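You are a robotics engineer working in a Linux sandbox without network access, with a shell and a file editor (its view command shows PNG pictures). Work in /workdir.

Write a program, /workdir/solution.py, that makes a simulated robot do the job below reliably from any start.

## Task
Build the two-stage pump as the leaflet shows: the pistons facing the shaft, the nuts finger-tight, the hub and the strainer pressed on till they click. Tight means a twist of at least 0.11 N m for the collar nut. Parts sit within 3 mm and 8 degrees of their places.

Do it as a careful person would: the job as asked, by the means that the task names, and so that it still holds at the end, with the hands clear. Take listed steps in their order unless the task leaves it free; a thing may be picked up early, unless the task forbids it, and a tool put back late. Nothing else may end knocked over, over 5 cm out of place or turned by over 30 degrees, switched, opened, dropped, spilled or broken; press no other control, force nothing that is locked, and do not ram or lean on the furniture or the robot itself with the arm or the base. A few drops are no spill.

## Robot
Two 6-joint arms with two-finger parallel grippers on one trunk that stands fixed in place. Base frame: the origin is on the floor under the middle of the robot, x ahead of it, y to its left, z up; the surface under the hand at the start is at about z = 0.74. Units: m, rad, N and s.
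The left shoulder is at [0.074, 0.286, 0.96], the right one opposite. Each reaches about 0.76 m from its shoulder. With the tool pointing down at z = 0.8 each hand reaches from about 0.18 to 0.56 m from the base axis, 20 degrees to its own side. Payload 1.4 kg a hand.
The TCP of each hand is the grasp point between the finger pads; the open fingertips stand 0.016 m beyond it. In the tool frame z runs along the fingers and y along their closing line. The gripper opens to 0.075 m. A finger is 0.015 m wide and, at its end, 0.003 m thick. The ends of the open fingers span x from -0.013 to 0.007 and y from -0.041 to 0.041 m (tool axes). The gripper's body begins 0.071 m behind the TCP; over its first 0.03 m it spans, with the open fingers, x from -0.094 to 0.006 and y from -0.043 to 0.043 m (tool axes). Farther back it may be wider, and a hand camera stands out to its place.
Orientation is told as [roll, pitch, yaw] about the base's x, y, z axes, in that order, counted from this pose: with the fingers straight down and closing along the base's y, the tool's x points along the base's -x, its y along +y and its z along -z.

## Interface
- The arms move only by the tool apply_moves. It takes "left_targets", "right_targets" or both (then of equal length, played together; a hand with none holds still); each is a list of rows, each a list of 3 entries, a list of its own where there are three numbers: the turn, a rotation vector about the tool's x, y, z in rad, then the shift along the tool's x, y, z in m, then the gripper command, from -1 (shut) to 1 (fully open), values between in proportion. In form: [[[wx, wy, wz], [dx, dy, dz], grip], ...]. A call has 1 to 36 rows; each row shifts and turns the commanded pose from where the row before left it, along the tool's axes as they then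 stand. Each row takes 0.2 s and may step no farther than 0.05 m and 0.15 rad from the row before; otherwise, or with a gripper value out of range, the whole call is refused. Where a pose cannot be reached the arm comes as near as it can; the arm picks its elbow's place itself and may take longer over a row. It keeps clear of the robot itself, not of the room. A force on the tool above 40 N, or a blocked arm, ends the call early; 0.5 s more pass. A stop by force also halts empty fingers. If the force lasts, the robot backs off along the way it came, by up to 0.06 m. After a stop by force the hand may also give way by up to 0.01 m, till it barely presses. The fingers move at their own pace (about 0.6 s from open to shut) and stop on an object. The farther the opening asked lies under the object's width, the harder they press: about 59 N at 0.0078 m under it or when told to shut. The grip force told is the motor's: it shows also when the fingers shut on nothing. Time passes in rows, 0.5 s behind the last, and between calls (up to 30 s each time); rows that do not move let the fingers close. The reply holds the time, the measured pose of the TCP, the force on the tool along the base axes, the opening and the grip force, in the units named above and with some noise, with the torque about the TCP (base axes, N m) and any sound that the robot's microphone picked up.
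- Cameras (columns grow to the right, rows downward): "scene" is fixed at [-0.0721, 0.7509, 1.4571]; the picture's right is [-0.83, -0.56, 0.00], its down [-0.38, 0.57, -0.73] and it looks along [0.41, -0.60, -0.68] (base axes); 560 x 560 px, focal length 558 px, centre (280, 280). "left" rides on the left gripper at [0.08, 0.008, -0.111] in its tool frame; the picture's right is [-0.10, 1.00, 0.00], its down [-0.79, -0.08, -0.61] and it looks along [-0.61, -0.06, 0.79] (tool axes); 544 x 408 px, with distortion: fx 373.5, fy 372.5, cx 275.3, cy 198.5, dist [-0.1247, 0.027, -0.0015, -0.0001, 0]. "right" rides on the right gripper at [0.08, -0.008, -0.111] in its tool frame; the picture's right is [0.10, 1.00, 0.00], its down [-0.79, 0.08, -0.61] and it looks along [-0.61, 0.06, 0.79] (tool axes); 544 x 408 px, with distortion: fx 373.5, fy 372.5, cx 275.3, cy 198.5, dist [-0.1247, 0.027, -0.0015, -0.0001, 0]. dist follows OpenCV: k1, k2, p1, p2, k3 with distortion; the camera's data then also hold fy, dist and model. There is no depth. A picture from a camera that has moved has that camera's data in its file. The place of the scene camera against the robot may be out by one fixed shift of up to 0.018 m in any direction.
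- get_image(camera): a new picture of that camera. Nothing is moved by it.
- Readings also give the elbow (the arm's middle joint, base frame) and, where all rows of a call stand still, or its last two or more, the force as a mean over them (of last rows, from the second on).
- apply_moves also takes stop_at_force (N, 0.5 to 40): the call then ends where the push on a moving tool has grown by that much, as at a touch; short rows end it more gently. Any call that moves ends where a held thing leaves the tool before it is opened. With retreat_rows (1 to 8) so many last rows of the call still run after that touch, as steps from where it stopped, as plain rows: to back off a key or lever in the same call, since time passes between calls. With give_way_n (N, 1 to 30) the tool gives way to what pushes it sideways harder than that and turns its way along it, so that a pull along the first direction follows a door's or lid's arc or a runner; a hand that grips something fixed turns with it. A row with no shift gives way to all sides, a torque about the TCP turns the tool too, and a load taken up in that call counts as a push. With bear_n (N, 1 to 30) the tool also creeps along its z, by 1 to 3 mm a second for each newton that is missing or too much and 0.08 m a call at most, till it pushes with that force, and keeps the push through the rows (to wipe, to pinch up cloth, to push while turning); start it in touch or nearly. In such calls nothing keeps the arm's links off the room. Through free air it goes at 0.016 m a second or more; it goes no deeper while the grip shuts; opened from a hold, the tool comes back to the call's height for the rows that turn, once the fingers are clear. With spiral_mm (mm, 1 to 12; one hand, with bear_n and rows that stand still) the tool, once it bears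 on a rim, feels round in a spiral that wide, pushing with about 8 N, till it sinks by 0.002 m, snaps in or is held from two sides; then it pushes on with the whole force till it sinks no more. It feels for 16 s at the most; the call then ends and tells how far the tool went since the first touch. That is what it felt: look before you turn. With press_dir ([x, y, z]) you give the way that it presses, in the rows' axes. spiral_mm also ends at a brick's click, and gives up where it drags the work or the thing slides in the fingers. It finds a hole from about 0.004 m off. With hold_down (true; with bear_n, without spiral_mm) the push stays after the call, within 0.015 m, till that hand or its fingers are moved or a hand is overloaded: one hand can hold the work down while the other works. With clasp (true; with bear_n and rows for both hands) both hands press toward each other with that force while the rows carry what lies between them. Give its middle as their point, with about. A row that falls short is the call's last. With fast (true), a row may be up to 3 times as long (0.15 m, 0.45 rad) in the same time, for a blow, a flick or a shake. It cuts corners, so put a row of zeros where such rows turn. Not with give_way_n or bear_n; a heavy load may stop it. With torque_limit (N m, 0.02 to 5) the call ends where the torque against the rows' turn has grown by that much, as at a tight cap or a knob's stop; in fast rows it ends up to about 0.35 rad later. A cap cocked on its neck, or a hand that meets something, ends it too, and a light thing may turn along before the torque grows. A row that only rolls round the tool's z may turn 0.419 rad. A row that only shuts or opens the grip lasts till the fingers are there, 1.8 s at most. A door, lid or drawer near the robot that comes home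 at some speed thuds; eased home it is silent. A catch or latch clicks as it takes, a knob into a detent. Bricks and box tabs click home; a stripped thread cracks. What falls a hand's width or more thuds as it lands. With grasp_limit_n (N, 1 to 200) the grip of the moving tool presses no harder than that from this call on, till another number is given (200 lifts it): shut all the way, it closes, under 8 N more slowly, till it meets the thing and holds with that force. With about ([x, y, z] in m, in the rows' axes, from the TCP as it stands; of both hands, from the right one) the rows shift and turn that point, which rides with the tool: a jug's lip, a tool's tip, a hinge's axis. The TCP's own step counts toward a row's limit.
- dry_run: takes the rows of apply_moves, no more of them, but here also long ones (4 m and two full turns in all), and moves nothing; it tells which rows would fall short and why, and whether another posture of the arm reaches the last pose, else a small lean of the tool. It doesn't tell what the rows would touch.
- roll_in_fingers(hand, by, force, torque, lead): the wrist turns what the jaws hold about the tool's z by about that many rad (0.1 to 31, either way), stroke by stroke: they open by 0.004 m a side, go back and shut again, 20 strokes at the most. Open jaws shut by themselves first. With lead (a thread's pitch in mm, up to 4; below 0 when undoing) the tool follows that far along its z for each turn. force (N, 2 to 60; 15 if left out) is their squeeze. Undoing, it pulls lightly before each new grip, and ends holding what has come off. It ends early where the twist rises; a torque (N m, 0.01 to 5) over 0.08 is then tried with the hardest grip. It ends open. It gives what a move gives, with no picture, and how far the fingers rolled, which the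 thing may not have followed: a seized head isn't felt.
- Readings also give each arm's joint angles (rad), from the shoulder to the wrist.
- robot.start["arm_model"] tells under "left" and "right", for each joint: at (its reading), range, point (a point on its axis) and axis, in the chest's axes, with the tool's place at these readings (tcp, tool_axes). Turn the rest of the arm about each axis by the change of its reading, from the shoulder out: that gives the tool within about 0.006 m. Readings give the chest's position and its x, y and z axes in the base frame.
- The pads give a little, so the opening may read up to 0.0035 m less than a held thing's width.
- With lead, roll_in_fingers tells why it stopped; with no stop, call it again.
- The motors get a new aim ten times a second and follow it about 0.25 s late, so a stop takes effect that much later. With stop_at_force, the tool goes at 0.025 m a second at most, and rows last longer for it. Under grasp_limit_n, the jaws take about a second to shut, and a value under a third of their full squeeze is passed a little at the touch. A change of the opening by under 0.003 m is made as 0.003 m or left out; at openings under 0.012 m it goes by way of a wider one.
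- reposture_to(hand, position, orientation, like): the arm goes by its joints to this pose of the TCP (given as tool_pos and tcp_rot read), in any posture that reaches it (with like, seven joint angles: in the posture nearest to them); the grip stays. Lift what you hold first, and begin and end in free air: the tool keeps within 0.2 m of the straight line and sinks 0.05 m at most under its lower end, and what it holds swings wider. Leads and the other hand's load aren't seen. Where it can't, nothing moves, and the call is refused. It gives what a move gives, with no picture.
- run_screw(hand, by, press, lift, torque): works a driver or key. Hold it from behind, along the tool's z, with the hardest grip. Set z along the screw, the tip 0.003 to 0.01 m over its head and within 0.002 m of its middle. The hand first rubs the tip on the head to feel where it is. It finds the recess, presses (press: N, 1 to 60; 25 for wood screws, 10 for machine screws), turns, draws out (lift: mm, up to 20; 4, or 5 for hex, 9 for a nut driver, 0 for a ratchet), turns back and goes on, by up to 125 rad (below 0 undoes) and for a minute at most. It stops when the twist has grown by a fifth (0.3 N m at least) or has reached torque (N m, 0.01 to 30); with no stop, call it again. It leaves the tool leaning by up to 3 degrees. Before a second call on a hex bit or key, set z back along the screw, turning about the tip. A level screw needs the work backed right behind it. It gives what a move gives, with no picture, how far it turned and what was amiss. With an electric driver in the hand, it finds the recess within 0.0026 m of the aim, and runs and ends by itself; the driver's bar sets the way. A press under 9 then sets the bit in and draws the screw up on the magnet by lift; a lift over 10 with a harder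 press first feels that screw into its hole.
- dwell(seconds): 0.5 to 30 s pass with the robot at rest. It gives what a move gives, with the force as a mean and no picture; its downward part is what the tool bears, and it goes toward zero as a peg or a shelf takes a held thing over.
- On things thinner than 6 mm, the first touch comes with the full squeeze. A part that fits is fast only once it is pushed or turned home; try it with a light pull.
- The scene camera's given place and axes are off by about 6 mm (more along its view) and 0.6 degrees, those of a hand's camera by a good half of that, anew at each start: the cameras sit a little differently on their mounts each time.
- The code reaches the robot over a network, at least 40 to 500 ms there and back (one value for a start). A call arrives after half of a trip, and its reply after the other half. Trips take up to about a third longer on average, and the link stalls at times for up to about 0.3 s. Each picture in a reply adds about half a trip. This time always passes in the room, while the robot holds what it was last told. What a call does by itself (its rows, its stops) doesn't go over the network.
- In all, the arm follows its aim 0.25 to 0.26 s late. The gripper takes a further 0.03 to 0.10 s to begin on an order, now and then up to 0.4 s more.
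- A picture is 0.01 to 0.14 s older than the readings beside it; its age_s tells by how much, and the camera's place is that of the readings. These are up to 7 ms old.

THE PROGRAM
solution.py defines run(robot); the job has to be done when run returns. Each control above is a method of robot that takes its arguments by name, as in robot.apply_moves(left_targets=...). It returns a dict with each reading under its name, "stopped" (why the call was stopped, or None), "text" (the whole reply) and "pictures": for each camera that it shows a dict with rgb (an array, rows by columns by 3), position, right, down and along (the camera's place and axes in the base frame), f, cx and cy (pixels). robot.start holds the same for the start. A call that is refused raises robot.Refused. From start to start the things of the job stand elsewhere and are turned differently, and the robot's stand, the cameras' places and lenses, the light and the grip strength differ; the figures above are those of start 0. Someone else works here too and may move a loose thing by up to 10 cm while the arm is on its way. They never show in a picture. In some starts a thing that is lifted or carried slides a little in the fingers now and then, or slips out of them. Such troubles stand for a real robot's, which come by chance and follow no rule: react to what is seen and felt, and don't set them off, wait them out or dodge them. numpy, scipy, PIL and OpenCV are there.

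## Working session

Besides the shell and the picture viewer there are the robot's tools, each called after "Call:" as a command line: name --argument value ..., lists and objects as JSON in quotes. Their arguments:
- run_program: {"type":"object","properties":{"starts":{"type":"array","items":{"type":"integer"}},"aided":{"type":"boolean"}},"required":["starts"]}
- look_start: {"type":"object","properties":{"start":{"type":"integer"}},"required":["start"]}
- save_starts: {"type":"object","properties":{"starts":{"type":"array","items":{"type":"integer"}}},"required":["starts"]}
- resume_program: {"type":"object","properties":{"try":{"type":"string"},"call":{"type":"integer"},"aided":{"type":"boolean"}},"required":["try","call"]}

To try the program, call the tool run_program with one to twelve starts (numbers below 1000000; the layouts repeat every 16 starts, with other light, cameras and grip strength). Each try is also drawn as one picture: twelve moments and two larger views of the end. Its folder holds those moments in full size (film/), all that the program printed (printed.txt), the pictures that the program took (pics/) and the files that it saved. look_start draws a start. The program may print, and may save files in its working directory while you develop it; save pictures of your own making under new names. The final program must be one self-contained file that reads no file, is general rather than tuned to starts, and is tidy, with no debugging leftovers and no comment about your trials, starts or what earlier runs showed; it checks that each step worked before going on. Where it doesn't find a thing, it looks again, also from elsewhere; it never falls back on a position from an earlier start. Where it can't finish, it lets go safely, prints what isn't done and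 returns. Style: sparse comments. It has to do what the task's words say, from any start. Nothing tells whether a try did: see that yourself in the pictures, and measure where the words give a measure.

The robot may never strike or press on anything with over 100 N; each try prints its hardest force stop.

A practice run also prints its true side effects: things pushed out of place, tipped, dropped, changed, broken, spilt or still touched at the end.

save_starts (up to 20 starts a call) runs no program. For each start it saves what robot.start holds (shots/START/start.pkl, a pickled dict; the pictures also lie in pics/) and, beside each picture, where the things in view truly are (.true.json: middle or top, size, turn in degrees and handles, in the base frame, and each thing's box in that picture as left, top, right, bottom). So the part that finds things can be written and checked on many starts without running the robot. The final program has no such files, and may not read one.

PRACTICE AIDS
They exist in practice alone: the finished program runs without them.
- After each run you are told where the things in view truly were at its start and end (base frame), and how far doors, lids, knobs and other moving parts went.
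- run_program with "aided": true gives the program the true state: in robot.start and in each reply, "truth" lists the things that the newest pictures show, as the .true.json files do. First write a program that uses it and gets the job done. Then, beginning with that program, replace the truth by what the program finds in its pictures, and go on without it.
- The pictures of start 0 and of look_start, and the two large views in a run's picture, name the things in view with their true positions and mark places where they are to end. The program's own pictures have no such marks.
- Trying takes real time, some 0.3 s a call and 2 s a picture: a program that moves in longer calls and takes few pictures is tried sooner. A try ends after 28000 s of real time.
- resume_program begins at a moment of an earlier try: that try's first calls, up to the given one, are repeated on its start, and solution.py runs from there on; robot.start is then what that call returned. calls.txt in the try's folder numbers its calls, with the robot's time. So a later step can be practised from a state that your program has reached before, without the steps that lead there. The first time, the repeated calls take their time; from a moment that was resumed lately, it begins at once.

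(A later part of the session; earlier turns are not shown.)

```bash
cd /workdir; cat src/00_base.py src/10_shape.py src/20_view.py
```

```text
"""Assembles the two-stage pump of the leaflet with two arms and their hand cameras."""
import math

import cv2
import numpy as np
from scipy.ndimage import binary_erosion, maximum_filter1d
from scipy.spatial import ConvexHull
from scipy.spatial.transform import Rotation

MM = 1e-3
DEG = math.pi / 180
X, Y, Z = np.eye(3)
TABLE = 0.74


class Trouble(Exception):
    """Something went wrong in a step that may be tried again."""


# ---------------------------------------------------------------- rigid frames

def rot(vector):
    return cv2.Rodrigues(np.array(vector, float))[0]


def rotvec(matrix):
    return Rotation.from_matrix(matrix[:3, :3]).as_rotvec()


def frame(position=(0, 0, 0), rotation=None):
    result = np.eye(4)
    result[:3, 3] = position
    if rotation is not None:
        result[:3, :3] = rotation
    return result


def flat(x=0.0, y=0.0, z=0.0, yaw=0.0):
    return frame((x, y, z), rot(Z * yaw))


def twist(vector):
    return frame(vector[:3], rot(vector[3:]))


def untwist(pose):
    return np.r_[pose[:3, 3], rotvec(pose)]


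def inv(pose):
    return frame(-pose[:3, :3].T @ pose[:3, 3], pose[:3, :3].T)


def carry(pose, points):
    return np.asarray(points) @ pose[:3, :3].T + pose[:3, 3]


def shifted(pose, vector):
    return frame(pose[:3, 3] + vector, pose[:3, :3])


def turned(pose, vector, about=None):
    about = pose[:3, 3] if about is None else about
    return frame(about, rot(vector)) @ frame(-about) @ pose


def yaw_of(pose):
    return math.atan2(pose[1, 0], pose[0, 0])


def tilt_of(pose):
    return math.acos(np.clip(pose[2, 2], -1, 1))


def wrap(angle, period=2 * math.pi):
    return (angle + period / 2) % period - period / 2


def norm(vector):
    return np.linalg.norm(vector, axis=-1)


def unit(vector):
    return vector / np.maximum(norm(vector)[..., None], 1e-12)


def polar(radius, angle):
    return np.stack([radius * np.cos(angle), radius * np.sin(angle)], -1)


# ---------------------------------------------------------------- solid models (drawn in mm)

def circle(radius, at=(0, 0)):
    return polar(radius, np.arange(48) * math.pi / 24) + at


def box(x0, x1, y0, y1):
    return np.array([[x0, y0], [x1, y0], [x1, y1], [x0, y1]], float)


def hexagon(across, at=(0, 0), turn=0.0):
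    return polar(across / math.sqrt(3), turn + np.arange(6) * math.pi / 3) + at


def around(*outlines):
    points = np.vstack(outlines)
    return points[ConvexHull(points).vertices]


def spun(outline, angle):
    return np.asarray(outline, float) @ rot(Z * angle)[:2, :2].T


class Prism:
    def __init__(self, outline, z0, z1, colour=None, cut=False, pose=None, rims=(1, 1), sides=1):
        self.outline, self.z0, self.z1 = np.asarray(outline, float), z0, z1
        self.colour, self.cut, self.rims, self.sides = colour, cut, rims, sides
        self.pose = np.eye(4) if pose is None else pose
        self.origin = self.outline.min(0) - 1
        self.mask = np.zeros(tuple((np.ptp(self.outline, axis=0) * 5 + 11).astype(int))[::-1], np.uint8)
        cv2.fillPoly(self.mask, [np.round((self.outline - self.origin) * 80).astype(np.int32)], 1, shift=4)

    def corners(self):
        return carry(self.pose, np.vstack([np.c_[self.outline, np.full(len(self.outline), z)]
                                           for z in (self.z0, self.z1)]))

    def holds(self, points):
        local = carry(inv(self.pose), points)
        cell = np.clip(np.round((local[:, :2] - self.origin) * 5), 0, np.array(self.mask.shape[::-1]) - 1).astype(int)
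        return (self.mask[cell[:, 1], cell[:, 0]] > 0) & (local[:, 2] > self.z0) & (local[:, 2] < self.z1)

    def edges(self, step):
        """Rows of point, tangent, two face normals, weight and the smoothness of the side there."""
        ring = np.c_[self.outline, np.zeros(len(self.outline))]
        legs = np.roll(ring, -1, 0) - ring
        out = np.cross(unit(legs), Z)
        stations = np.r_[0, np.cumsum(norm(legs))]
        count = max(16, int(stations[-1] / step))
        along = (np.arange(count) + 0.5) * stations[-1] / count
        leg = np.searchsorted(stations, along) - 1
        points = ring[leg] + unit(legs)[leg] * (along - stations[leg])[:, None]
        rows = []
        for z, up, weight in zip((self.z0, self.z1), (-Z, Z), self.rims):
            rows.append(np.c_[points + Z * z, unit(legs)[leg], out[leg], np.tile(np.r_[up, weight, 0], (count, 1))])
        before = np.roll(out, 1, 0)
        smooth = (before * out).sum(1) > 0.9
        levels = max(1, int((self.z1 - self.z0) / step))
        for z in self.z0 + (np.arange(levels) + 0.5) * (self.z1 - self.z0) / levels:
            rows.append(np.c_[ring + Z * z, np.tile(Z, (len(ring), 1)), before, out,
                              np.full(len(ring), self.sides), smooth])
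        rows = np.vstack(rows)
        rows[:, :3] = carry(self.pose, rows[:, :3])
        rows[:, 3:12] = (rows[:, 3:12].reshape(-1, 3) @ self.pose[:3, :3].T).reshape(-1, 9)
        return rows

    def faces(self, step):
        """Rows of point and normal on both ends."""
        low, high = self.outline.min(0), self.outline.max(0)
        grid = np.mgrid[low[0]:high[0]:step, low[1]:high[1]:step].reshape(2, -1).T + step / 3
        rows = np.vstack([np.c_[grid, np.tile(np.r_[z, up], (len(grid), 1))] for z, up in ((self.z0, -Z), (self.z1, Z))])
        return np.c_[carry(self.pose, rows[:, :3]), rows[:, 3:] @ self.pose[:3, :3].T]


class Wedge:
    """The convex hull of some points."""
    colour, cut = None, False

    def __init__(self, points, weight=1):
        self.hull, self.weight = ConvexHull(np.array(points, float)), weight

    def corners(self):
        return self.hull.points

    def holds(self, points):
        return (points @ self.hull.equations[:, :3].T + self.hull.equations[:, 3] < 0).all(1)

    def edges(self, step):
        rows, normals = [], self.hull.equations[:, :3]
        for face, others in enumerate(self.hull.neighbors):
            for k, other in enumerate(others):
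                if other > face and normals[face] @ normals[other] < 0.94:
                    a, b = self.hull.points[np.delete(self.hull.simplices[face], k)]
                    count = int(norm(b - a) / step) + 1
                    rows += [np.r_[a + (b - a) * (i + 0.5) / count, unit(b - a), normals[face], normals[other],
                                   self.weight, 0] for i in range(count)]
        return np.array(rows)


def hole(outline, z0, z1, **options):
    return Prism(outline, z0, z1, cut=True, **options)


class Shape:
    """A solid made of pieces added and cut in turn, with the edges and colours that a camera sees of it."""

    def __init__(self, pieces, step=1.5, cell=0.6):
        self.pieces, self.cell = pieces, cell * MM
        corners = np.vstack([piece.corners() for piece in pieces if not piece.cut])
        self.low, self.high = corners.min(0) * MM, corners.max(0) * MM
        self.middle, self.radius = (self.low + self.high) / 2, norm(self.high - self.low) / 2
        self.hull = corners[ConvexHull(corners).vertices] * MM
        self.voxels = self._voxels(cell)
        self._edges(step)
        self._colours(step)

    def _piece_at(self, points):
        which = np.full(len(points), -1)
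        for index, piece in enumerate(self.pieces):
            which[piece.holds(points)] = -1 if piece.cut else index
        return which

    def _voxels(self, cell):
        size = np.ceil((self.high - self.low) / self.cell).astype(int) + 2
        voxels = np.zeros(size, bool)
        for piece in self.pieces:
            span = (piece.corners() * MM - self.low) / self.cell + 1
            first, last = np.maximum(span.min(0).astype(int), 1), np.minimum(span.max(0).astype(int) + 1, size - 1)
            part = tuple(slice(a, b) for a, b in zip(first, last))
            centres = (np.mgrid[part].reshape(3, -1).T - 0.5) * cell + self.low / MM
            voxels[part][piece.holds(centres).reshape(last - first)] = not piece.cut
        return voxels

    def _edges(self, step):
        rows = np.vstack([piece.edges(step) for piece in self.pieces])
        rows = rows[rows[:, 12] > 0]
        smooth = rows[:, 13] > 0
        first = unit(rows[:, 6:9] + rows[:, 9:12])
        second = np.cross(rows[:, 3:6], first)
        sides = np.array([first, second, -first, -second])
        filled = np.array([self._piece_at(rows[:, :3] + 0.45 * side) for side in sides])
        paint = np.array([str(piece.colour) for piece in self.pieces] + ["air"])[filled]
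        count = (filled >= 0).sum(0)
        two_tone = (count == 2) & np.array([len(set(column)) > 2 for column in paint.T])
        keep = np.where(smooth, (filled[0] >= 0) != (filled[2] >= 0), (count % 2 == 1) | two_tone)
        rows, away = rows[keep], unit(((filled < 0)[..., None] * sides).sum(0))[keep]
        self.points, self.tangents, self.weights = rows[:, :3] * MM, rows[:, 3:6], rows[:, 12]
        self.normals, self.smooth = rows[:, 6:12].reshape(-1, 2, 3), smooth[keep]
        self.away = np.where(self.smooth[:, None], first[keep] * np.where(filled[0, keep] < 0, 1, -1)[:, None], away)

    def _colours(self, step):
        spots, self.colours = [np.zeros((0, 6))], []
        for index, piece in enumerate(self.pieces):
            if piece.colour:
                rows = piece.faces(1.6 * step)
                inner = np.all([self._piece_at(rows[:, :3] - 0.2 * rows[:, 3:] + 0.8 * side) == index
                                for side in np.vstack([piece.pose[:3, :2].T, -piece.pose[:3, :2].T])], 0)
                rows = rows[inner & (self._piece_at(rows[:, :3] + 0.3 * rows[:, 3:]) < 0)]
                spots.append(rows)
                self.colours += [piece.colour] * len(rows)
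        spots = np.vstack(spots)
        self.spots, self.spot_normals, self.colours = spots[:, :3] * MM, spots[:, 3:], np.array(self.colours)

    def skin(self, step):
        """Points all over the surface, about `step` mm apart."""
        cells = np.argwhere(self.voxels & ~binary_erosion(self.voxels))
        points = np.vstack([self.points, (cells - 0.5) * self.cell + self.low])
        boxes = ((points - self.low) / (step * MM)).astype(int) @ [1, 1000, 1000000]
        return points[np.unique(boxes, return_index=True)[1]]

    def holds(self, points):
        cell = np.clip((points - self.low) / self.cell + 1, 0, np.array(self.voxels.shape) - 1).astype(np.int32)
        return self.voxels[cell[..., 0], cell[..., 1], cell[..., 2]]

    def hides(self, points, eye):
        rays = eye - points
        rays = np.where(np.abs(rays) < 1e-9, 1e-9, rays)
        near, far = (self.low - points) / rays, (self.high - points) / rays
        enter, leave = np.maximum(np.minimum(near, far).max(1), 0), np.minimum(np.maximum(near, far).min(1), 1)
        hit = enter < leave
        if hit.any():
            count = int(min(70, ((leave - enter) * norm(rays))[hit].max() / self.cell / 1.5)) + 2
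            steps = enter[hit, None] + (leave - enter)[hit, None] * np.linspace(0, 1, count) ** 1.3
            hit[hit] = self.holds(points[hit, None] + rays[hit, None] * steps[..., None]).any(1)
        return hit

    def outline(self, eye):
        """Indices of the edge samples that can be seen from the eye."""
        facing = np.einsum("ijk,ik->ij", self.normals, eye - self.points)
        index = np.flatnonzero(~self.smooth | (facing[:, 0] * facing[:, 1] < 0))
        return index[~self.hides(self.points[index] + self.away[index] * self.cell * 1.2, eye)]


# ---------------------------------------------------------------- pictures and model fitting

class View:
    """A picture with the pose of its camera; `blocked` marks the pixels that show the fingers."""

    def __init__(self, picture):
        self.rgb = picture["rgb"]
        axes = np.array([picture["right"], picture["down"], picture["along"]], float).T
        self.told = frame(picture["position"], Rotation.from_matrix(axes).as_matrix())
        self.pose = self.told
        self.focal = np.array([picture["f"], picture.get("fy", picture["f"])])
        self.centre = np.array([picture["cx"], picture["cy"]])
        self.dist = np.array(picture.get("dist", np.zeros(5)), float)
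        self.blocked = np.zeros(self.rgb.shape[:2], bool)
        self._slopes = self._headings = None

    @property
    def slopes(self):
        if self._slopes is None:
            tone = cv2.GaussianBlur(np.sqrt(self.rgb.astype(np.float32) + 10) * 16, (0, 0), 0.6)
            self._slopes = [cv2.Scharr(tone, cv2.CV_32F, *order, scale=1 / 32) for order in ((1, 0), (0, 1))]
        return self._slopes

    @property
    def headings(self):
        """How much of an edge lies near each pixel, for eight directions of its normal."""
        if self._headings is None:
            gx, gy = self.slopes
            total, layers = (gx ** 2 + gy ** 2).mean(2) + 1e-6, []
            for angle in np.arange(8) * math.pi / 8:
                across = ((gx * np.float32(math.cos(angle)) + gy * np.float32(math.sin(angle))) ** 2).mean(2)
                layer = cv2.dilate((across / total) ** 3 * across / (across + 36), np.ones((3, 3)))
                layers.append(cv2.GaussianBlur(layer, (0, 0), 0.8) * ~self.blocked)
            self._headings = np.array(layers) - 0.5 * np.roll(layers, 4, 0)
        return self._headings

    def pixels(self, points):
        local = (points - self.pose[:3, 3]) @ self.pose[:3, :3]
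        x, y = np.moveaxis(np.clip(local[..., :2] / np.maximum(local[..., 2:], 1e-3), -1.3, 1.3), -1, 0)
        k1, k2, p1, p2, k3 = self.dist
        r2 = x * x + y * y
        gain = 1 + r2 * (k1 + r2 * (k2 + r2 * k3))
        return np.stack([x * gain + 2 * p1 * x * y + p2 * (r2 + 2 * x * x),
                         y * gain + p1 * (r2 + 2 * y * y) + 2 * p2 * x * y], -1) * self.focal + self.centre

    def on_level(self, pixels, height):
        matrix = np.array([[self.focal[0], 0, self.centre[0]], [0, self.focal[1], self.centre[1]], [0, 0, 1]])
        plain = cv2.undistortPoints(np.array(pixels, float).reshape(-1, 1, 2), matrix, self.dist)[:, 0]
        rays = np.c_[plain, np.ones(len(plain))] @ self.pose[:3, :3].T
        return self.pose[:3, 3] + rays * ((height - self.pose[2, 3]) / np.minimum(rays[:, 2], -1e-3))[:, None]

    def shows(self, pixels, margin=3):
        size = np.array(self.rgb.shape[1::-1])
        cell = np.clip(np.round(pixels), 0, size - 1).astype(int)
        return ((pixels > margin) & (pixels < size - 1 - margin)).all(-1) & ~self.blocked[cell[..., 1], cell[..., 0]]

    def clear(self, points, others):
        """Which of the points are in the picture and hidden by none of the (shape, pose) pairs."""
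        seen = self.shows(self.pixels(points))
        for shape, pose in others:
            if seen.any():
                back = inv(pose)
                seen[seen] = ~shape.hides(carry(back, points[seen]), carry(back, self.pose[:3, 3]))
        return seen

    def edges(self, shape, pose, others=()):
        """Visible edge samples of a shape: their indices, places, pixels, normals in the picture and weights."""
        index = shape.outline(carry(inv(pose), self.pose[:3, 3]))
        index = index[self.clear(carry(pose, shape.points[index] + shape.away[index] * 1.3 * MM), others)]
        points = carry(pose, shape.points[index])
        pixels = self.pixels(points)
        along = self.pixels(points + shape.tangents[index] @ pose[:3, :3].T * 0.1 * MM) - pixels
        length = norm(along) * norm(points - self.pose[:3, 3]) / (0.1 * MM * self.focal[0])
        return index, points, pixels, unit(along)[:, ::-1] * [1, -1], shape.weights[index] * np.minimum(length, 1)

    def crossings(self, pixels, normals, reach):
        """Offsets and strengths of the picture's edges that lie across each normal."""
        offsets = np.arange(-reach - 0.5, reach + 0.6, 0.5)
        grid = (pixels[:, None] + normals[:, None] * offsets[:, None]).astype(np.float32)
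        gx, gy = (cv2.remap(slope, grid, None, cv2.INTER_LINEAR) for slope in self.slopes)
        across = ((gx * normals[:, :1, None] + gy * normals[:, 1:, None]) ** 2).mean(2)
        power = np.sqrt(across)
        left, middle, right = power[:, :-2], power[:, 1:-1], power[:, 2:]
        aligned = (across / ((gx ** 2 + gy ** 2).mean(2) + 1e-6))[:, 1:-1] ** 2
        strength = (middle > left) & (middle >= right) & self.shows(grid[:, 1:-1], 1)
        strength = strength * aligned * middle ** 2 / (middle ** 2 + 5.0 ** 2)
        return offsets[1:-1] + 0.25 * (left - right) / np.minimum(left - 2 * middle + right, -1e-6), strength


class Fit:
    """The pose at which some shapes lie on the edges of the pictures.

    Each sight is (view, shape, pose, others). All poses are moved alike: by `move`, a twist in the frame `about`
    whose expected size is `sigma`.
    """

    def __init__(self, sights, about, sigma, reaches=(6, 3, 2), start=None):
        sigma = np.maximum(sigma, 1e-7)
        prior = np.diag(sigma ** -2.0)
        state = np.zeros(6) if start is None else np.array(start, float)
        self.quality, self.count, self.info = 0.0, 0.0, np.zeros((6, 6))
        for reach in reaches:
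            rows = [row for row in (self._rows(sight, about, state, reach) for sight in sights) if row]
            if not rows:
                break
            jacobian, offsets, strength, weight = (np.concatenate(column) for column in zip(*rows))
            step = np.zeros(6)
            for blur in np.geomspace(reach * 0.55, max(0.6, reach * 0.2), 7):
                pull = strength * np.exp(-0.5 * ((offsets - (jacobian @ step)[:, None]) / blur) ** 2)
                total = pull.sum(1)
                aim = (pull * offsets).sum(1) / (total + 1e-9)
                trust = weight * total / (total + 0.25) / (1.5 + blur) ** 2
                self.info = jacobian.T @ (jacobian * trust[:, None])
                step = np.linalg.solve(self.info + prior, jacobian.T @ (trust * aim) - prior @ state)
            state = state + step
            match = (strength * np.exp(-0.5 * (offsets - (jacobian @ step)[:, None]) ** 2 / 0.9 ** 2)).max(1)
            self.count = weight.sum()
            self.quality = (weight * match).sum() / (self.count + 5)
        self.state = state
        self.spread = np.sqrt(np.diag(np.linalg.inv(self.info + prior)))
        self.move = about @ twist(state) @ inv(about)

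    @staticmethod
    def _rows(sight, about, state, reach):
        view, shape, pose, others = sight
        moved = about @ twist(state)
        move = moved @ inv(about)
        others = [(other[0], move @ other[1]) if other[2:] else other for other in others]
        _, points, pixels, normals, weight = view.edges(shape, move @ pose, others)
        if len(points) == 0:
            return None
        axes = about[:3, :3].T
        nudges = [np.broadcast_to(axis, points.shape) for axis in axes]
        nudges += [np.cross(axis, points - moved[:3, 3]) for axis in axes]
        jacobian = np.stack([((view.pixels(points + 1e-5 * nudge) - pixels) * normals).sum(1) * 1e5
                             for nudge in nudges], 1)
        return (jacobian, *view.crossings(pixels, normals, reach), weight)




def best_fit(sights, about, sigma, reaches, starts, enough=1.0):
    best = None
    for start in starts:
        fit = Fit(sights, about, sigma, reaches, start)
        if best is None or fit.quality > best.quality:
            best = fit
        if best.quality > enough:
            break
    return best


def scatter(sigma, count):
    return np.vstack([np.zeros(6), np.random.default_rng(0).normal(0, sigma, (count - 1, 6))])


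def sizes(shift, turn):
    return np.r_[np.broadcast_to(shift, 3) * MM, np.broadcast_to(turn, 3) * DEG]
```

```bash
cd /workdir; cat src/25_parts.py src/30_chain.py src/40_arm.py
```

```text
# ---------------------------------------------------------------- the parts and the hand (mm)

STUDS = [90 * DEG, 210 * DEG, 330 * DEG]
STUD_RING = 47


def rod(radius, z0, z1, chamfer, colour=None, **options):
    return [Prism(circle(radius), z0, z1 - chamfer, **options),
            Prism(circle(radius - chamfer), z1 - chamfer - 0.1, z1, colour, rims=(0, 1), sides=0)]


def gear():
    flank = [(10.5, 2.3), (15, 1.7), (17.6, 0.8)]
    tooth = [(radius, -width) for radius, width in flank] + flank[::-1]
    teeth = np.vstack([spun(tooth, k * math.pi / 5) for k in range(10)])
    return [Prism(circle(5.9), 0, 11, rims=(0.5, 0)), Prism(teeth, 9.7, 23.4, "steel", rims=(0.5, 1), sides=0.4)]


def ridge(angle, radii, levels):
    """A radial jaw or leg; each level is its height and its half widths at the two radii."""
    points = [(radius, side * width, z) for z, *widths in levels for radius, width in zip(radii, widths)
              for side in (1, -1)]
    return Wedge(np.array(points) @ rot(Z * angle).T)


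def housing():
    pieces = [Prism(box(-85, 85, -100, 100), 0, 10, "dark", rims=(0.4, 1)),
              Prism(box(-112, -80, -29.5, 29.5), 0, 10, "dark", rims=(0.4, 1)),
              Prism(around(circle(62), circle(19.2, (-87.6, 0))), 9, 45.8, "steel", rims=(0, 1)),
              hole(circle(7.2, (-88, 0)), 20, 45.8, rims=(0, 1))]
    for centre in ((0, 0), (0, -30)):
        pieces += [hole(circle(18.3, centre), 31.7, 45.8, rims=(0.5, 1)), hole(circle(6.4, centre), 15, 31.7, rims=(0, 1))]
    pieces += [Prism(circle(3.5, polar(STUD_RING, angle)), 30, 95.2) for angle in STUDS]
    for side in (1, -1):
        pieces += [Prism(circle(6.5, (74.1 * side, y)), 9, 12.6, rims=(0, 0.5), sides=0) for y in (89.1, -89.1)]
        pieces.append(Prism(box(-12.3, 12.3, *sorted([50 * side, 84 * side])), 9, 26.5, rims=(0, 1)))
    return pieces


def shaft():
    return gear() + [Prism(circle(11.3), 20, 41.6), Prism(circle(9.6, (1.5, 0)), 35, 55.3),
                     Prism(circle(7.45), 50, 87.6)] + rod(6, 80, 100, 1.5, "steel")


def port_plate():
    pieces = [Prism(circle(58), 0, 7, "steel", rims=(0.5, 1)), Prism(circle(18.4), 7, 17.6, "brass"),
              hole(circle(11.8), 0, 17.6, rims=(0.5, 1)), hole(circle(6.45, (0, -30)), 0, 7, rims=(0.5, 1))]
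    for angle in STUDS:
        pieces += [hole(circle(4.45, polar(STUD_RING, angle)), 0, 7, rims=(0.5, 1)),
                   Prism(circle(1.7, polar(37, angle)), 7, 12.5, rims=(0.3, 0.3), sides=0.3)]
    return pieces


def bearing(outer, seal, race, bore, height, colour):
    return [Prism(circle(outer), 0, height, rims=(0.5, 1)),
            Prism(circle(seal), height - 1, height, colour, rims=(0, 1), sides=0),
            Prism(circle(race), height - 1, height, rims=(0, 1), sides=0), hole(circle(bore), 0, height, rims=(0.3, 1))]


def piston():
    across = rot(Y * math.pi / 2)
    return [Prism(box(-15, 12, -12, 12), 0, 25.7, "dark"),
            Prism(circle(6), -24.7, -14.5, pose=frame((0, 0, 17), across), rims=(1, 0.3)),
            Prism(hexagon(12), 11.5, 14.4, pose=frame((0, 0, 14.4), across), rims=(0.6, 1)),
            hole(circle(4.4), 0, 25.7), hole(circle(2.4, (-10, 0)), 0, 25.7)]


def carrier():
    ends = [polar(STUD_RING, angle) for angle in STUDS]
    return [Prism(around(*[circle(12.6, end) for end in ends]), 0, 7.4, "red", rims=(0.7, 1)),
            Prism(circle(21.4), 7.4, 19, "red", rims=(0.5, 1)), hole(circle(17.85), 7.5, 19, rims=(0.4, 1)),
            hole(circle(10.5), 0, 7.5, rims=(1, 0.5))] + [hole(circle(4.45, end), 0, 7.4) for end in ends]


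def nut():
    return [Prism(circle(9), 0, 1.6, "brass"), Prism(hexagon(13.2, turn=30 * DEG), 1.6, 16, "brass", rims=(0.3, 1), sides=0.6),
            hole(circle(4.1), 0, 16)]


def hub():
    jaws = [ridge(k * 120 * DEG, (11, 19.7), [(12.5, 3.5, 6), (22.5, 3.5, 6), (25, 1.9, 3.4)]) for k in range(3)]
    return [Prism(circle(20), 0, 13, "steel", rims=(0.6, 1)), hole(circle(6.2), 0, 13)] + jaws


def spider():
    levels = [(0, 1, 2.1), (1.8, 1.9, 3.3), (9.2, 1.9, 3.3), (11, 1, 2.1)]
    return [Prism(circle(10.3), 0, 10.3, "orange", rims=(0.5, 1))] + [
        ridge((30 + k * 60) * DEG, (9.3, 20), levels) for k in range(6)]


def strainer():
    return [Prism(circle(7), 0, 15), Prism(circle(18), 13.2, 16.1), Prism(circle(17.1), 16, 50),
            Prism(circle(18), 49.3, 52, "steel")]


def finger(side):
    """A finger, with y counted from its inner face."""
    def level(z, front, back, inner, outer, outer_back):
        return [(front, side * inner, z), (front, side * outer, z), (back, side * inner, z), (back, side * outer_back, z)]

    knee = level(-11.9, 6.1, -29, 0.8, 7.65, 3.8)
    return [Wedge(level(14.5, 6.2, -5.6, 0, 2.9, 2.9) + knee), Wedge(knee + level(-50, 7.4, -62.9, 4.05, 22, 7))]
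# ---------------------------------------------------------------- kinematics

DOWN = np.diag([-1.0, 1.0, -1.0])
JOINTS = [0, 1, 3, 4, 5, 6]


def read_pose(reply, side):
    return frame(reply[side + "_tool_pos"], Rotation.from_euler("xyz", reply[side + "_tcp_rot"]).as_matrix() @ DOWN)


def gaps(goals, poses):
    """Shifts and turns, in the outer axes, that take each pose to its goal."""
    turns = goals[:, :3, :3] @ poses[:, :3, :3].transpose(0, 2, 1)
    return np.c_[goals[:, :3, 3] - poses[:, :3, 3], Rotation.from_matrix(turns).as_rotvec()]


class Chain:
    """An arm's joints, and how the true tool lies off its readings (joint offsets, sag, base and tool)."""
    PRIOR = np.r_[[0.05] * 6, [0.04] * 4, [0.015, 0.015, 0.008], [0.02] * 3, [0.003] * 3, [0.015] * 3]

    def __init__(self, start, side):
        model = start["arm_model"][side]
        chest = frame(start["chest position"], Rotation.from_matrix(np.array(start["chest axes"]).T).as_matrix())
        self.at, self.range = np.array(model["at"])[JOINTS], np.array(model["range"])[JOINTS]
        self.points = carry(chest, np.array(model["point"])[JOINTS])
        self.axes = unit(np.array(model["axis"])[JOINTS]) @ chest[:3, :3].T
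        self.home = chest @ frame(model["tcp"], Rotation.from_matrix(np.array(model["tool_axes"]).T).as_matrix())
        self.screws = np.zeros((6, 4, 4))
        for screw, axis, point in zip(self.screws, self.axes, self.points):
            screw[:3, :3], screw[:3, 3] = np.cross(axis, -np.eye(3)), np.cross(point, axis)
        self.shoulder = np.r_[self.points[0, :2], self.points[1, 2]]
        self.range[2, 0] = 0.45
        self.sightings = []
        self.adopt(np.zeros(len(self.PRIOR)))

    def adopt(self, errors):
        self.errors = errors
        self.base = frame(self.shoulder) @ twist(errors[10:16]) @ frame(-self.shoulder)
        self.tool = twist(errors[16:])

    def nominal(self, joints):
        """Tool poses, Jacobians and the joints' places for rows of joint angles."""
        pose, axes, points = np.broadcast_to(np.eye(4), (len(joints), 4, 4)), [], []
        for k, screw in enumerate(self.screws):
            axes.append(pose[:, :3, :3] @ self.axes[k])
            points.append(pose[:, :3, :3] @ self.points[k] + pose[:, :3, 3])
            angle = (joints[:, k] - self.at[k])[:, None, None]
            pose = pose @ (np.eye(4) + np.sin(angle) * screw + (1 - np.cos(angle)) * (screw @ screw))
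        pose, axes, points = pose @ self.home, np.stack(axes, 1), np.stack(points, 1)
        jacobian = np.concatenate([np.cross(axes, pose[:, None, :3, 3] - points), axes], 2).transpose(0, 2, 1)
        return pose, jacobian, points

    def _bend(self, jacobian):
        return self.errors[:6] + np.pad(self.errors[6:10] * jacobian[:, 2, 1:5], ((0, 0), (1, 1)))

    def warp(self, joints):
        """The frames that turn tool readings at these joint angles into true poses."""
        pose, jacobian, _ = self.nominal(joints)
        return self.base @ self.nominal(joints + self._bend(jacobian))[0] @ np.linalg.inv(pose)

    def true(self, reading, joints):
        return self.warp(joints[None])[0] @ reading @ self.tool

    def reading(self, pose, joints):
        return inv(self.warp(joints[None])[0]) @ pose @ inv(self.tool)

    def solve(self, poses, near=None):
        """Joint angles for true tool poses, and how far (rad) each stays from the limits; below 0 if out of reach."""
        goals = inv(self.base) @ np.array(poses).reshape(-1, 4, 4) @ inv(self.tool)
        if near is None:
            away = goals[:, :2, 3] - 0.08 * goals[:, :2, 2] + 0.043 * -goals[:, :2, 0] - self.shoulder[:2]
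            heading = np.arctan2(away[:, 1], away[:, 0])
            spin = wrap(np.arctan2(-goals[:, 0, 1], goals[:, 1, 1]) - heading)
            joints = np.tile([0, 0.7, 1.3, 0.9, 1.57, 0], (len(goals), 1))
            joints[:, 0], joints[:, 5] = heading * self.axes[0, 2], spin * np.sign(self.axes[5, 2])
        else:
            joints = np.broadcast_to(near, (len(goals), 6)) + self.errors[:6]
        for _ in range(14):
            pose, jacobian, _ = self.nominal(joints)
            gap, across = gaps(goals, pose), jacobian.transpose(0, 2, 1)
            if np.abs(gap).max(initial=0) < 1e-5:
                break
            step = np.linalg.solve(across @ jacobian + 2e-5 * np.eye(6), across @ gap[..., None])[..., 0]
            joints = joints + step / np.maximum(1, np.abs(step).max(1, keepdims=True) / 0.45)
        joints = joints - self._bend(jacobian)
        room = np.minimum(joints - self.range[:, 0], self.range[:, 1] - joints).min(1) - 0.1
        return joints, np.where(np.abs(gap).max(1) < 3e-4, room, -1.0)

    def learn(self, joints, reading, pose, info):
        """Adds a true tool pose seen in a picture and fits the errors anew."""
        cover = np.linalg.inv(info + np.diag([50.0] * 3 + [10.0] * 3) ** 2) + np.diag([4e-4] * 3 + [2e-3] * 3) ** 2
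        self.sightings.append((joints, reading, pose, np.linalg.cholesky(np.linalg.inv(cover)).T))
        self._refit()

    def rebase(self, move):
        self.sightings = [(joints, reading, move @ pose, scale) for joints, reading, pose, scale in self.sightings]
        self.errors[10:16] = untwist(frame(-self.shoulder) @ move @ self.base @ frame(self.shoulder))
        self._refit()

    def _refit(self):
        joints, readings, poses, scales = (np.array(column) for column in zip(*self.sightings))

        def misses(errors):
            self.adopt(errors)
            return np.einsum("ijk,ik->ij", scales, gaps(poses, self.warp(joints) @ readings @ self.tool))

        errors = self.errors
        for _ in range(3):
            miss = misses(errors)
            weight = np.repeat(1 / (1 + (miss ** 2).sum(1) / 25), 6)
            slope = np.array([(miss - misses(errors + 1e-5 * axis)).ravel() * 1e5 for axis in np.eye(len(errors))])
            normal = (slope * weight) @ slope.T + np.diag(self.PRIOR ** -2)
            errors = errors + np.linalg.solve(normal, (slope * weight) @ miss.ravel() - errors / self.PRIOR ** 2)
        self.adopt(errors)
# ---------------------------------------------------------------- an arm with its gripper and camera

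SPAN = 0.075
TIP = 0.0155
STIFFNESS = 2000.0
MOUNTS = {"left": [0.0806, 0.0077, -0.1108, -0.4957, -0.5469, 1.6021],
          "right": [0.0806, -0.0077, -0.1108, -0.5330, -0.4832, 1.4163]}
FINGERS = {side: Shape(finger(side)) for side in (1, -1)}
FINGER_SKINS = {side: np.vstack([shape.skin(5), shape.points[shape.points[:, 2] > 0]]) for side, shape in FINGERS.items()}
BODY_SKIN = Shape([Prism(box(-94, 7, -46, 46), -101, -69), Prism(box(-78, 7, -30, 30), -70, -55),
                   Prism(circle(33, (-43, 0)), -220, -100), Prism(box(58, 104, -26, 26), -140, -95),
                   Prism(box(-20, 70, -20, 20), -150, -112)], step=8, cell=2).skin(8)


def finger_cloud(opening):
    return np.vstack([skin + Y * (side * opening / 2 + 0.0) + Z * MM for side, skin in FINGER_SKINS.items()])


def between(start, goal, step=0.03, angle=0.12):
    """Poses along the straight way to the goal."""
    gap = gaps(goal[None], start[None])[0]
    count = int(max(norm(gap[:3]) / step, norm(gap[3:]) / angle)) + 1
    return [turned(shifted(start, gap[:3] * k / count), gap[3:] * k / count) for k in range(1, count + 1)]


class Arm:
    def __init__(self, robot, side):
        self.robot, self.side, self.chain = robot, side, Chain(robot.start, side)
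        self._take(robot.start)
        self.command, self.grip, self.offset = self.reading, 1.0, np.eye(4)
        self.told_mount = self.mount = twist(np.array(MOUNTS[side]))
        self.load = self.hold = None

    def _take(self, reply):
        side = self.side
        self.reply, self.reading = reply, read_pose(reply, side)
        self.joints = np.array(reply[side + "_joint angles"])[JOINTS]
        self.opening, self.force = reply[side + "_opening"], np.array(reply[side + "_wrist_force"])

    @property
    def pose(self):
        return self.offset @ self.chain.true(self.reading, self.joints)

    @property
    def aim(self):
        return self.offset @ self.chain.true(self.command, self.joints)

    def cloud(self):
        """Points on the hand and on what it holds, in the tool frame."""
        held = [carry(self.hold, self.load.kind.cloud)] if self.load else []
        return np.vstack([finger_cloud(self.opening), BODY_SKIN] + held)

    def move(self, aims, grips=None, joints=None, **options):
        """Plays a row for each aim (a true pose); tells whether all of them ran without a stop."""
        aims = inv(self.offset) @ np.array(aims)
        if joints is None:
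            joints, room = self.chain.solve(aims, self.joints)
            if room.min() < -0.12:
                raise Trouble(f"the {self.side} arm can't reach there")
        commands = np.linalg.inv(self.chain.warp(joints)) @ aims @ inv(self.chain.tool)
        rows, last = [], self.command
        for command, grip in zip(commands, grips or [self.grip] * len(commands)):
            for pose in between(last, command, 0.048, 0.145):
                step = untwist(inv(last) @ pose)
                rows.append((pose, [step[3:].round(6).tolist(), step[:3].round(6).tolist(), float(grip)]))
                last = pose
        for first in range(0, len(rows), 36):
            poses, targets = zip(*rows[first:first + 36])
            self._take(self.robot.apply_moves(**{self.side + "_targets": list(targets)}, **options))
            self.command, self.grip = poses[-1], targets[-1][2]
            if self.reply["stopped"] or "bear_n" in options:
                self.command = shifted(self.reading, -Z * max(self.force[2] - 2, 0) / STIFFNESS)
            if self.reply["stopped"]:
                return False
        return True

    def shift(self, vector, step=0.02, **options):
        return self.move(between(self.aim, shifted(self.aim, vector), step), **options)

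    def settle(self, goal, within=0.6 * MM, tries=6):
        """Works against the joints' friction till the readings put the tool at the goal."""
        for attempt in range(tries):
            gap = gaps(goal[None], self.pose[None])[0]
            if norm(gap[:3] * [1, 1, 0.4]) < within and norm(gap[3:]) < 12 * within:
                break
            lead = gaps(self.aim[None], self.pose[None])[0]
            if norm(gap[:3]) > 3.5 * MM or norm(gap[3:]) > 0.03:
                lead[2:] *= 0.5
                lead[:2] *= 0.5
                self.move(between(self.aim, turned(shifted(goal, lead[:3]), lead[3:]), 0.012, 0.08))
            else:
                gap *= 0.9 if attempt < 2 else 0.6
                self.move([turned(shifted(self.aim, gap[:3]), gap[3:])])

    def open(self, width, **options):
        self.move([self.aim], [min(2 * width / SPAN - 1, 1)], **options)

    def adjust(self, view, fit, keep=True):
        """Takes a fit of fixed things, made about the tool, as a correction of where the tool is."""
        seen = inv(fit.move) @ view.tool
        if keep:
            self.chain.learn(view.joints, view.reading, seen, fit.info)
        modelled = self.chain.true(view.reading, view.joints)
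        gap = np.linalg.solve(fit.info + np.diag(sizes(1.2, 0.2) ** -2), fit.info @ gaps(seen[None], modelled[None])[0])
        self.offset = turned(shifted(modelled, gap[:3]), gap[3:]) @ inv(modelled)
        self.place(view)

    def look(self):
        view = View(self.robot.get_image(camera=self.side)["pictures"][self.side])
        view.arm, view.joints, view.opening = self, self.joints, self.opening
        view.reading = view.told @ inv(self.told_mount)
        self.place(view)
        return view

    def place(self, view):
        """Gives a view the camera pose that the present calibration implies, and masks the fingers in it."""
        view.pose = self.mount
        mask = np.zeros(view.rgb.shape[:2], np.uint8)
        for side, shape in FINGERS.items():
            for wedge in shape.pieces:
                pixels = view.pixels(wedge.corners() * MM + Y * side * view.opening / 2)
                cv2.fillConvexPoly(mask, cv2.convexHull(np.round(pixels).astype(np.int32)), 1)
        mask[285:] = 1
        view.blocked = cv2.dilate(mask, np.ones((5, 5), np.uint8)) > 0
        view.tool = self.offset @ self.chain.true(view.reading, view.joints)
        view.pose = view.tool @ self.mount

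    def find_mount(self, views):
        """Finds how the camera really sits from the edges of the fingers."""
        sights = []
        for view in views:
            view.pose = self.told_mount
            view.blocked = np.zeros_like(view.blocked)
            view.blocked[290:] = True
            sights += [(view, shape, frame(Y * side * view.opening / 2), ()) for side, shape in FINGERS.items()]
        starts = [np.r_[0, 0, depth, 0, 0, 0] for depth in (0, 0.006, -0.006)]
        fit = best_fit(sights, self.told_mount, sizes((2, 2, 5), 0.2), (22, 12, 8, 5, 3, 2), starts)
        self.mount = inv(fit.move) @ self.told_mount
        for view in views:
            self.place(view)
        return fit.quality

    def route(self, goal, relief):
        """Poses and joint angles of a way to the goal: straight up, over everything, straight down."""
        chain, start, cloud = self.chain, self.chain.true(self.command, self.joints), self.cloud()
        (last,), (room,) = chain.solve(goal)
        if room < -0.05:
            raise Trouble(f"the {self.side} arm can't reach there")
        (first,), (cramped,) = chain.solve(start, self.joints)
        for tuck in (0, 0.3, 0.6, 1):
            shares = np.linspace(0, 1, int(np.abs(last - first).max() / 0.06 + 20 * tuck) + 3)[:, None]
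            joints = first + (last - first) * shares
            joints[:, 1:5] += tuck * np.sin(math.pi * shares) * ([0.25, 1.45, 1.2, 1.57] - joints[:, 1:5])
            poses = chain.warp(joints) @ chain.nominal(joints)[0] @ chain.tool
            poses[0], poses[-1] = start, goal
            rise = maximum_filter1d(np.maximum(relief.rise(poses, cloud, 14) + 0.01, 0), 3)
            for k in range(len(rise)):
                rise = np.maximum(rise, rise[k] - 0.012 * np.abs(np.arange(len(rise)) - k))
            poses[:, 2, 3] += rise
            up, down = between(start, poses[0], 0.02), between(poses[-1], goal, 0.02)
            poses = np.array(up + list(poses) + [poses[-1]] + down)
            joints = np.vstack([[first] * len(up), joints, [last] * (len(down) + 1)])
            joints, room = chain.solve(poses, joints)
            if room.min() > max(min(cramped - 0.01, -0.07), -0.3):
                return poses, joints
        raise Trouble(f"the {self.side} arm finds no way there")

    def travel(self, goal, relief):
        self.offset = np.eye(4)
        poses, joints = self.route(goal, relief)
        if not self.move(poses, joints=joints) or norm(self.pose[:3, 3] - goal[:3, 3]) > 0.012:
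            self.command = self.reading
            raise Trouble(f"the {self.side} arm didn't arrive")
```

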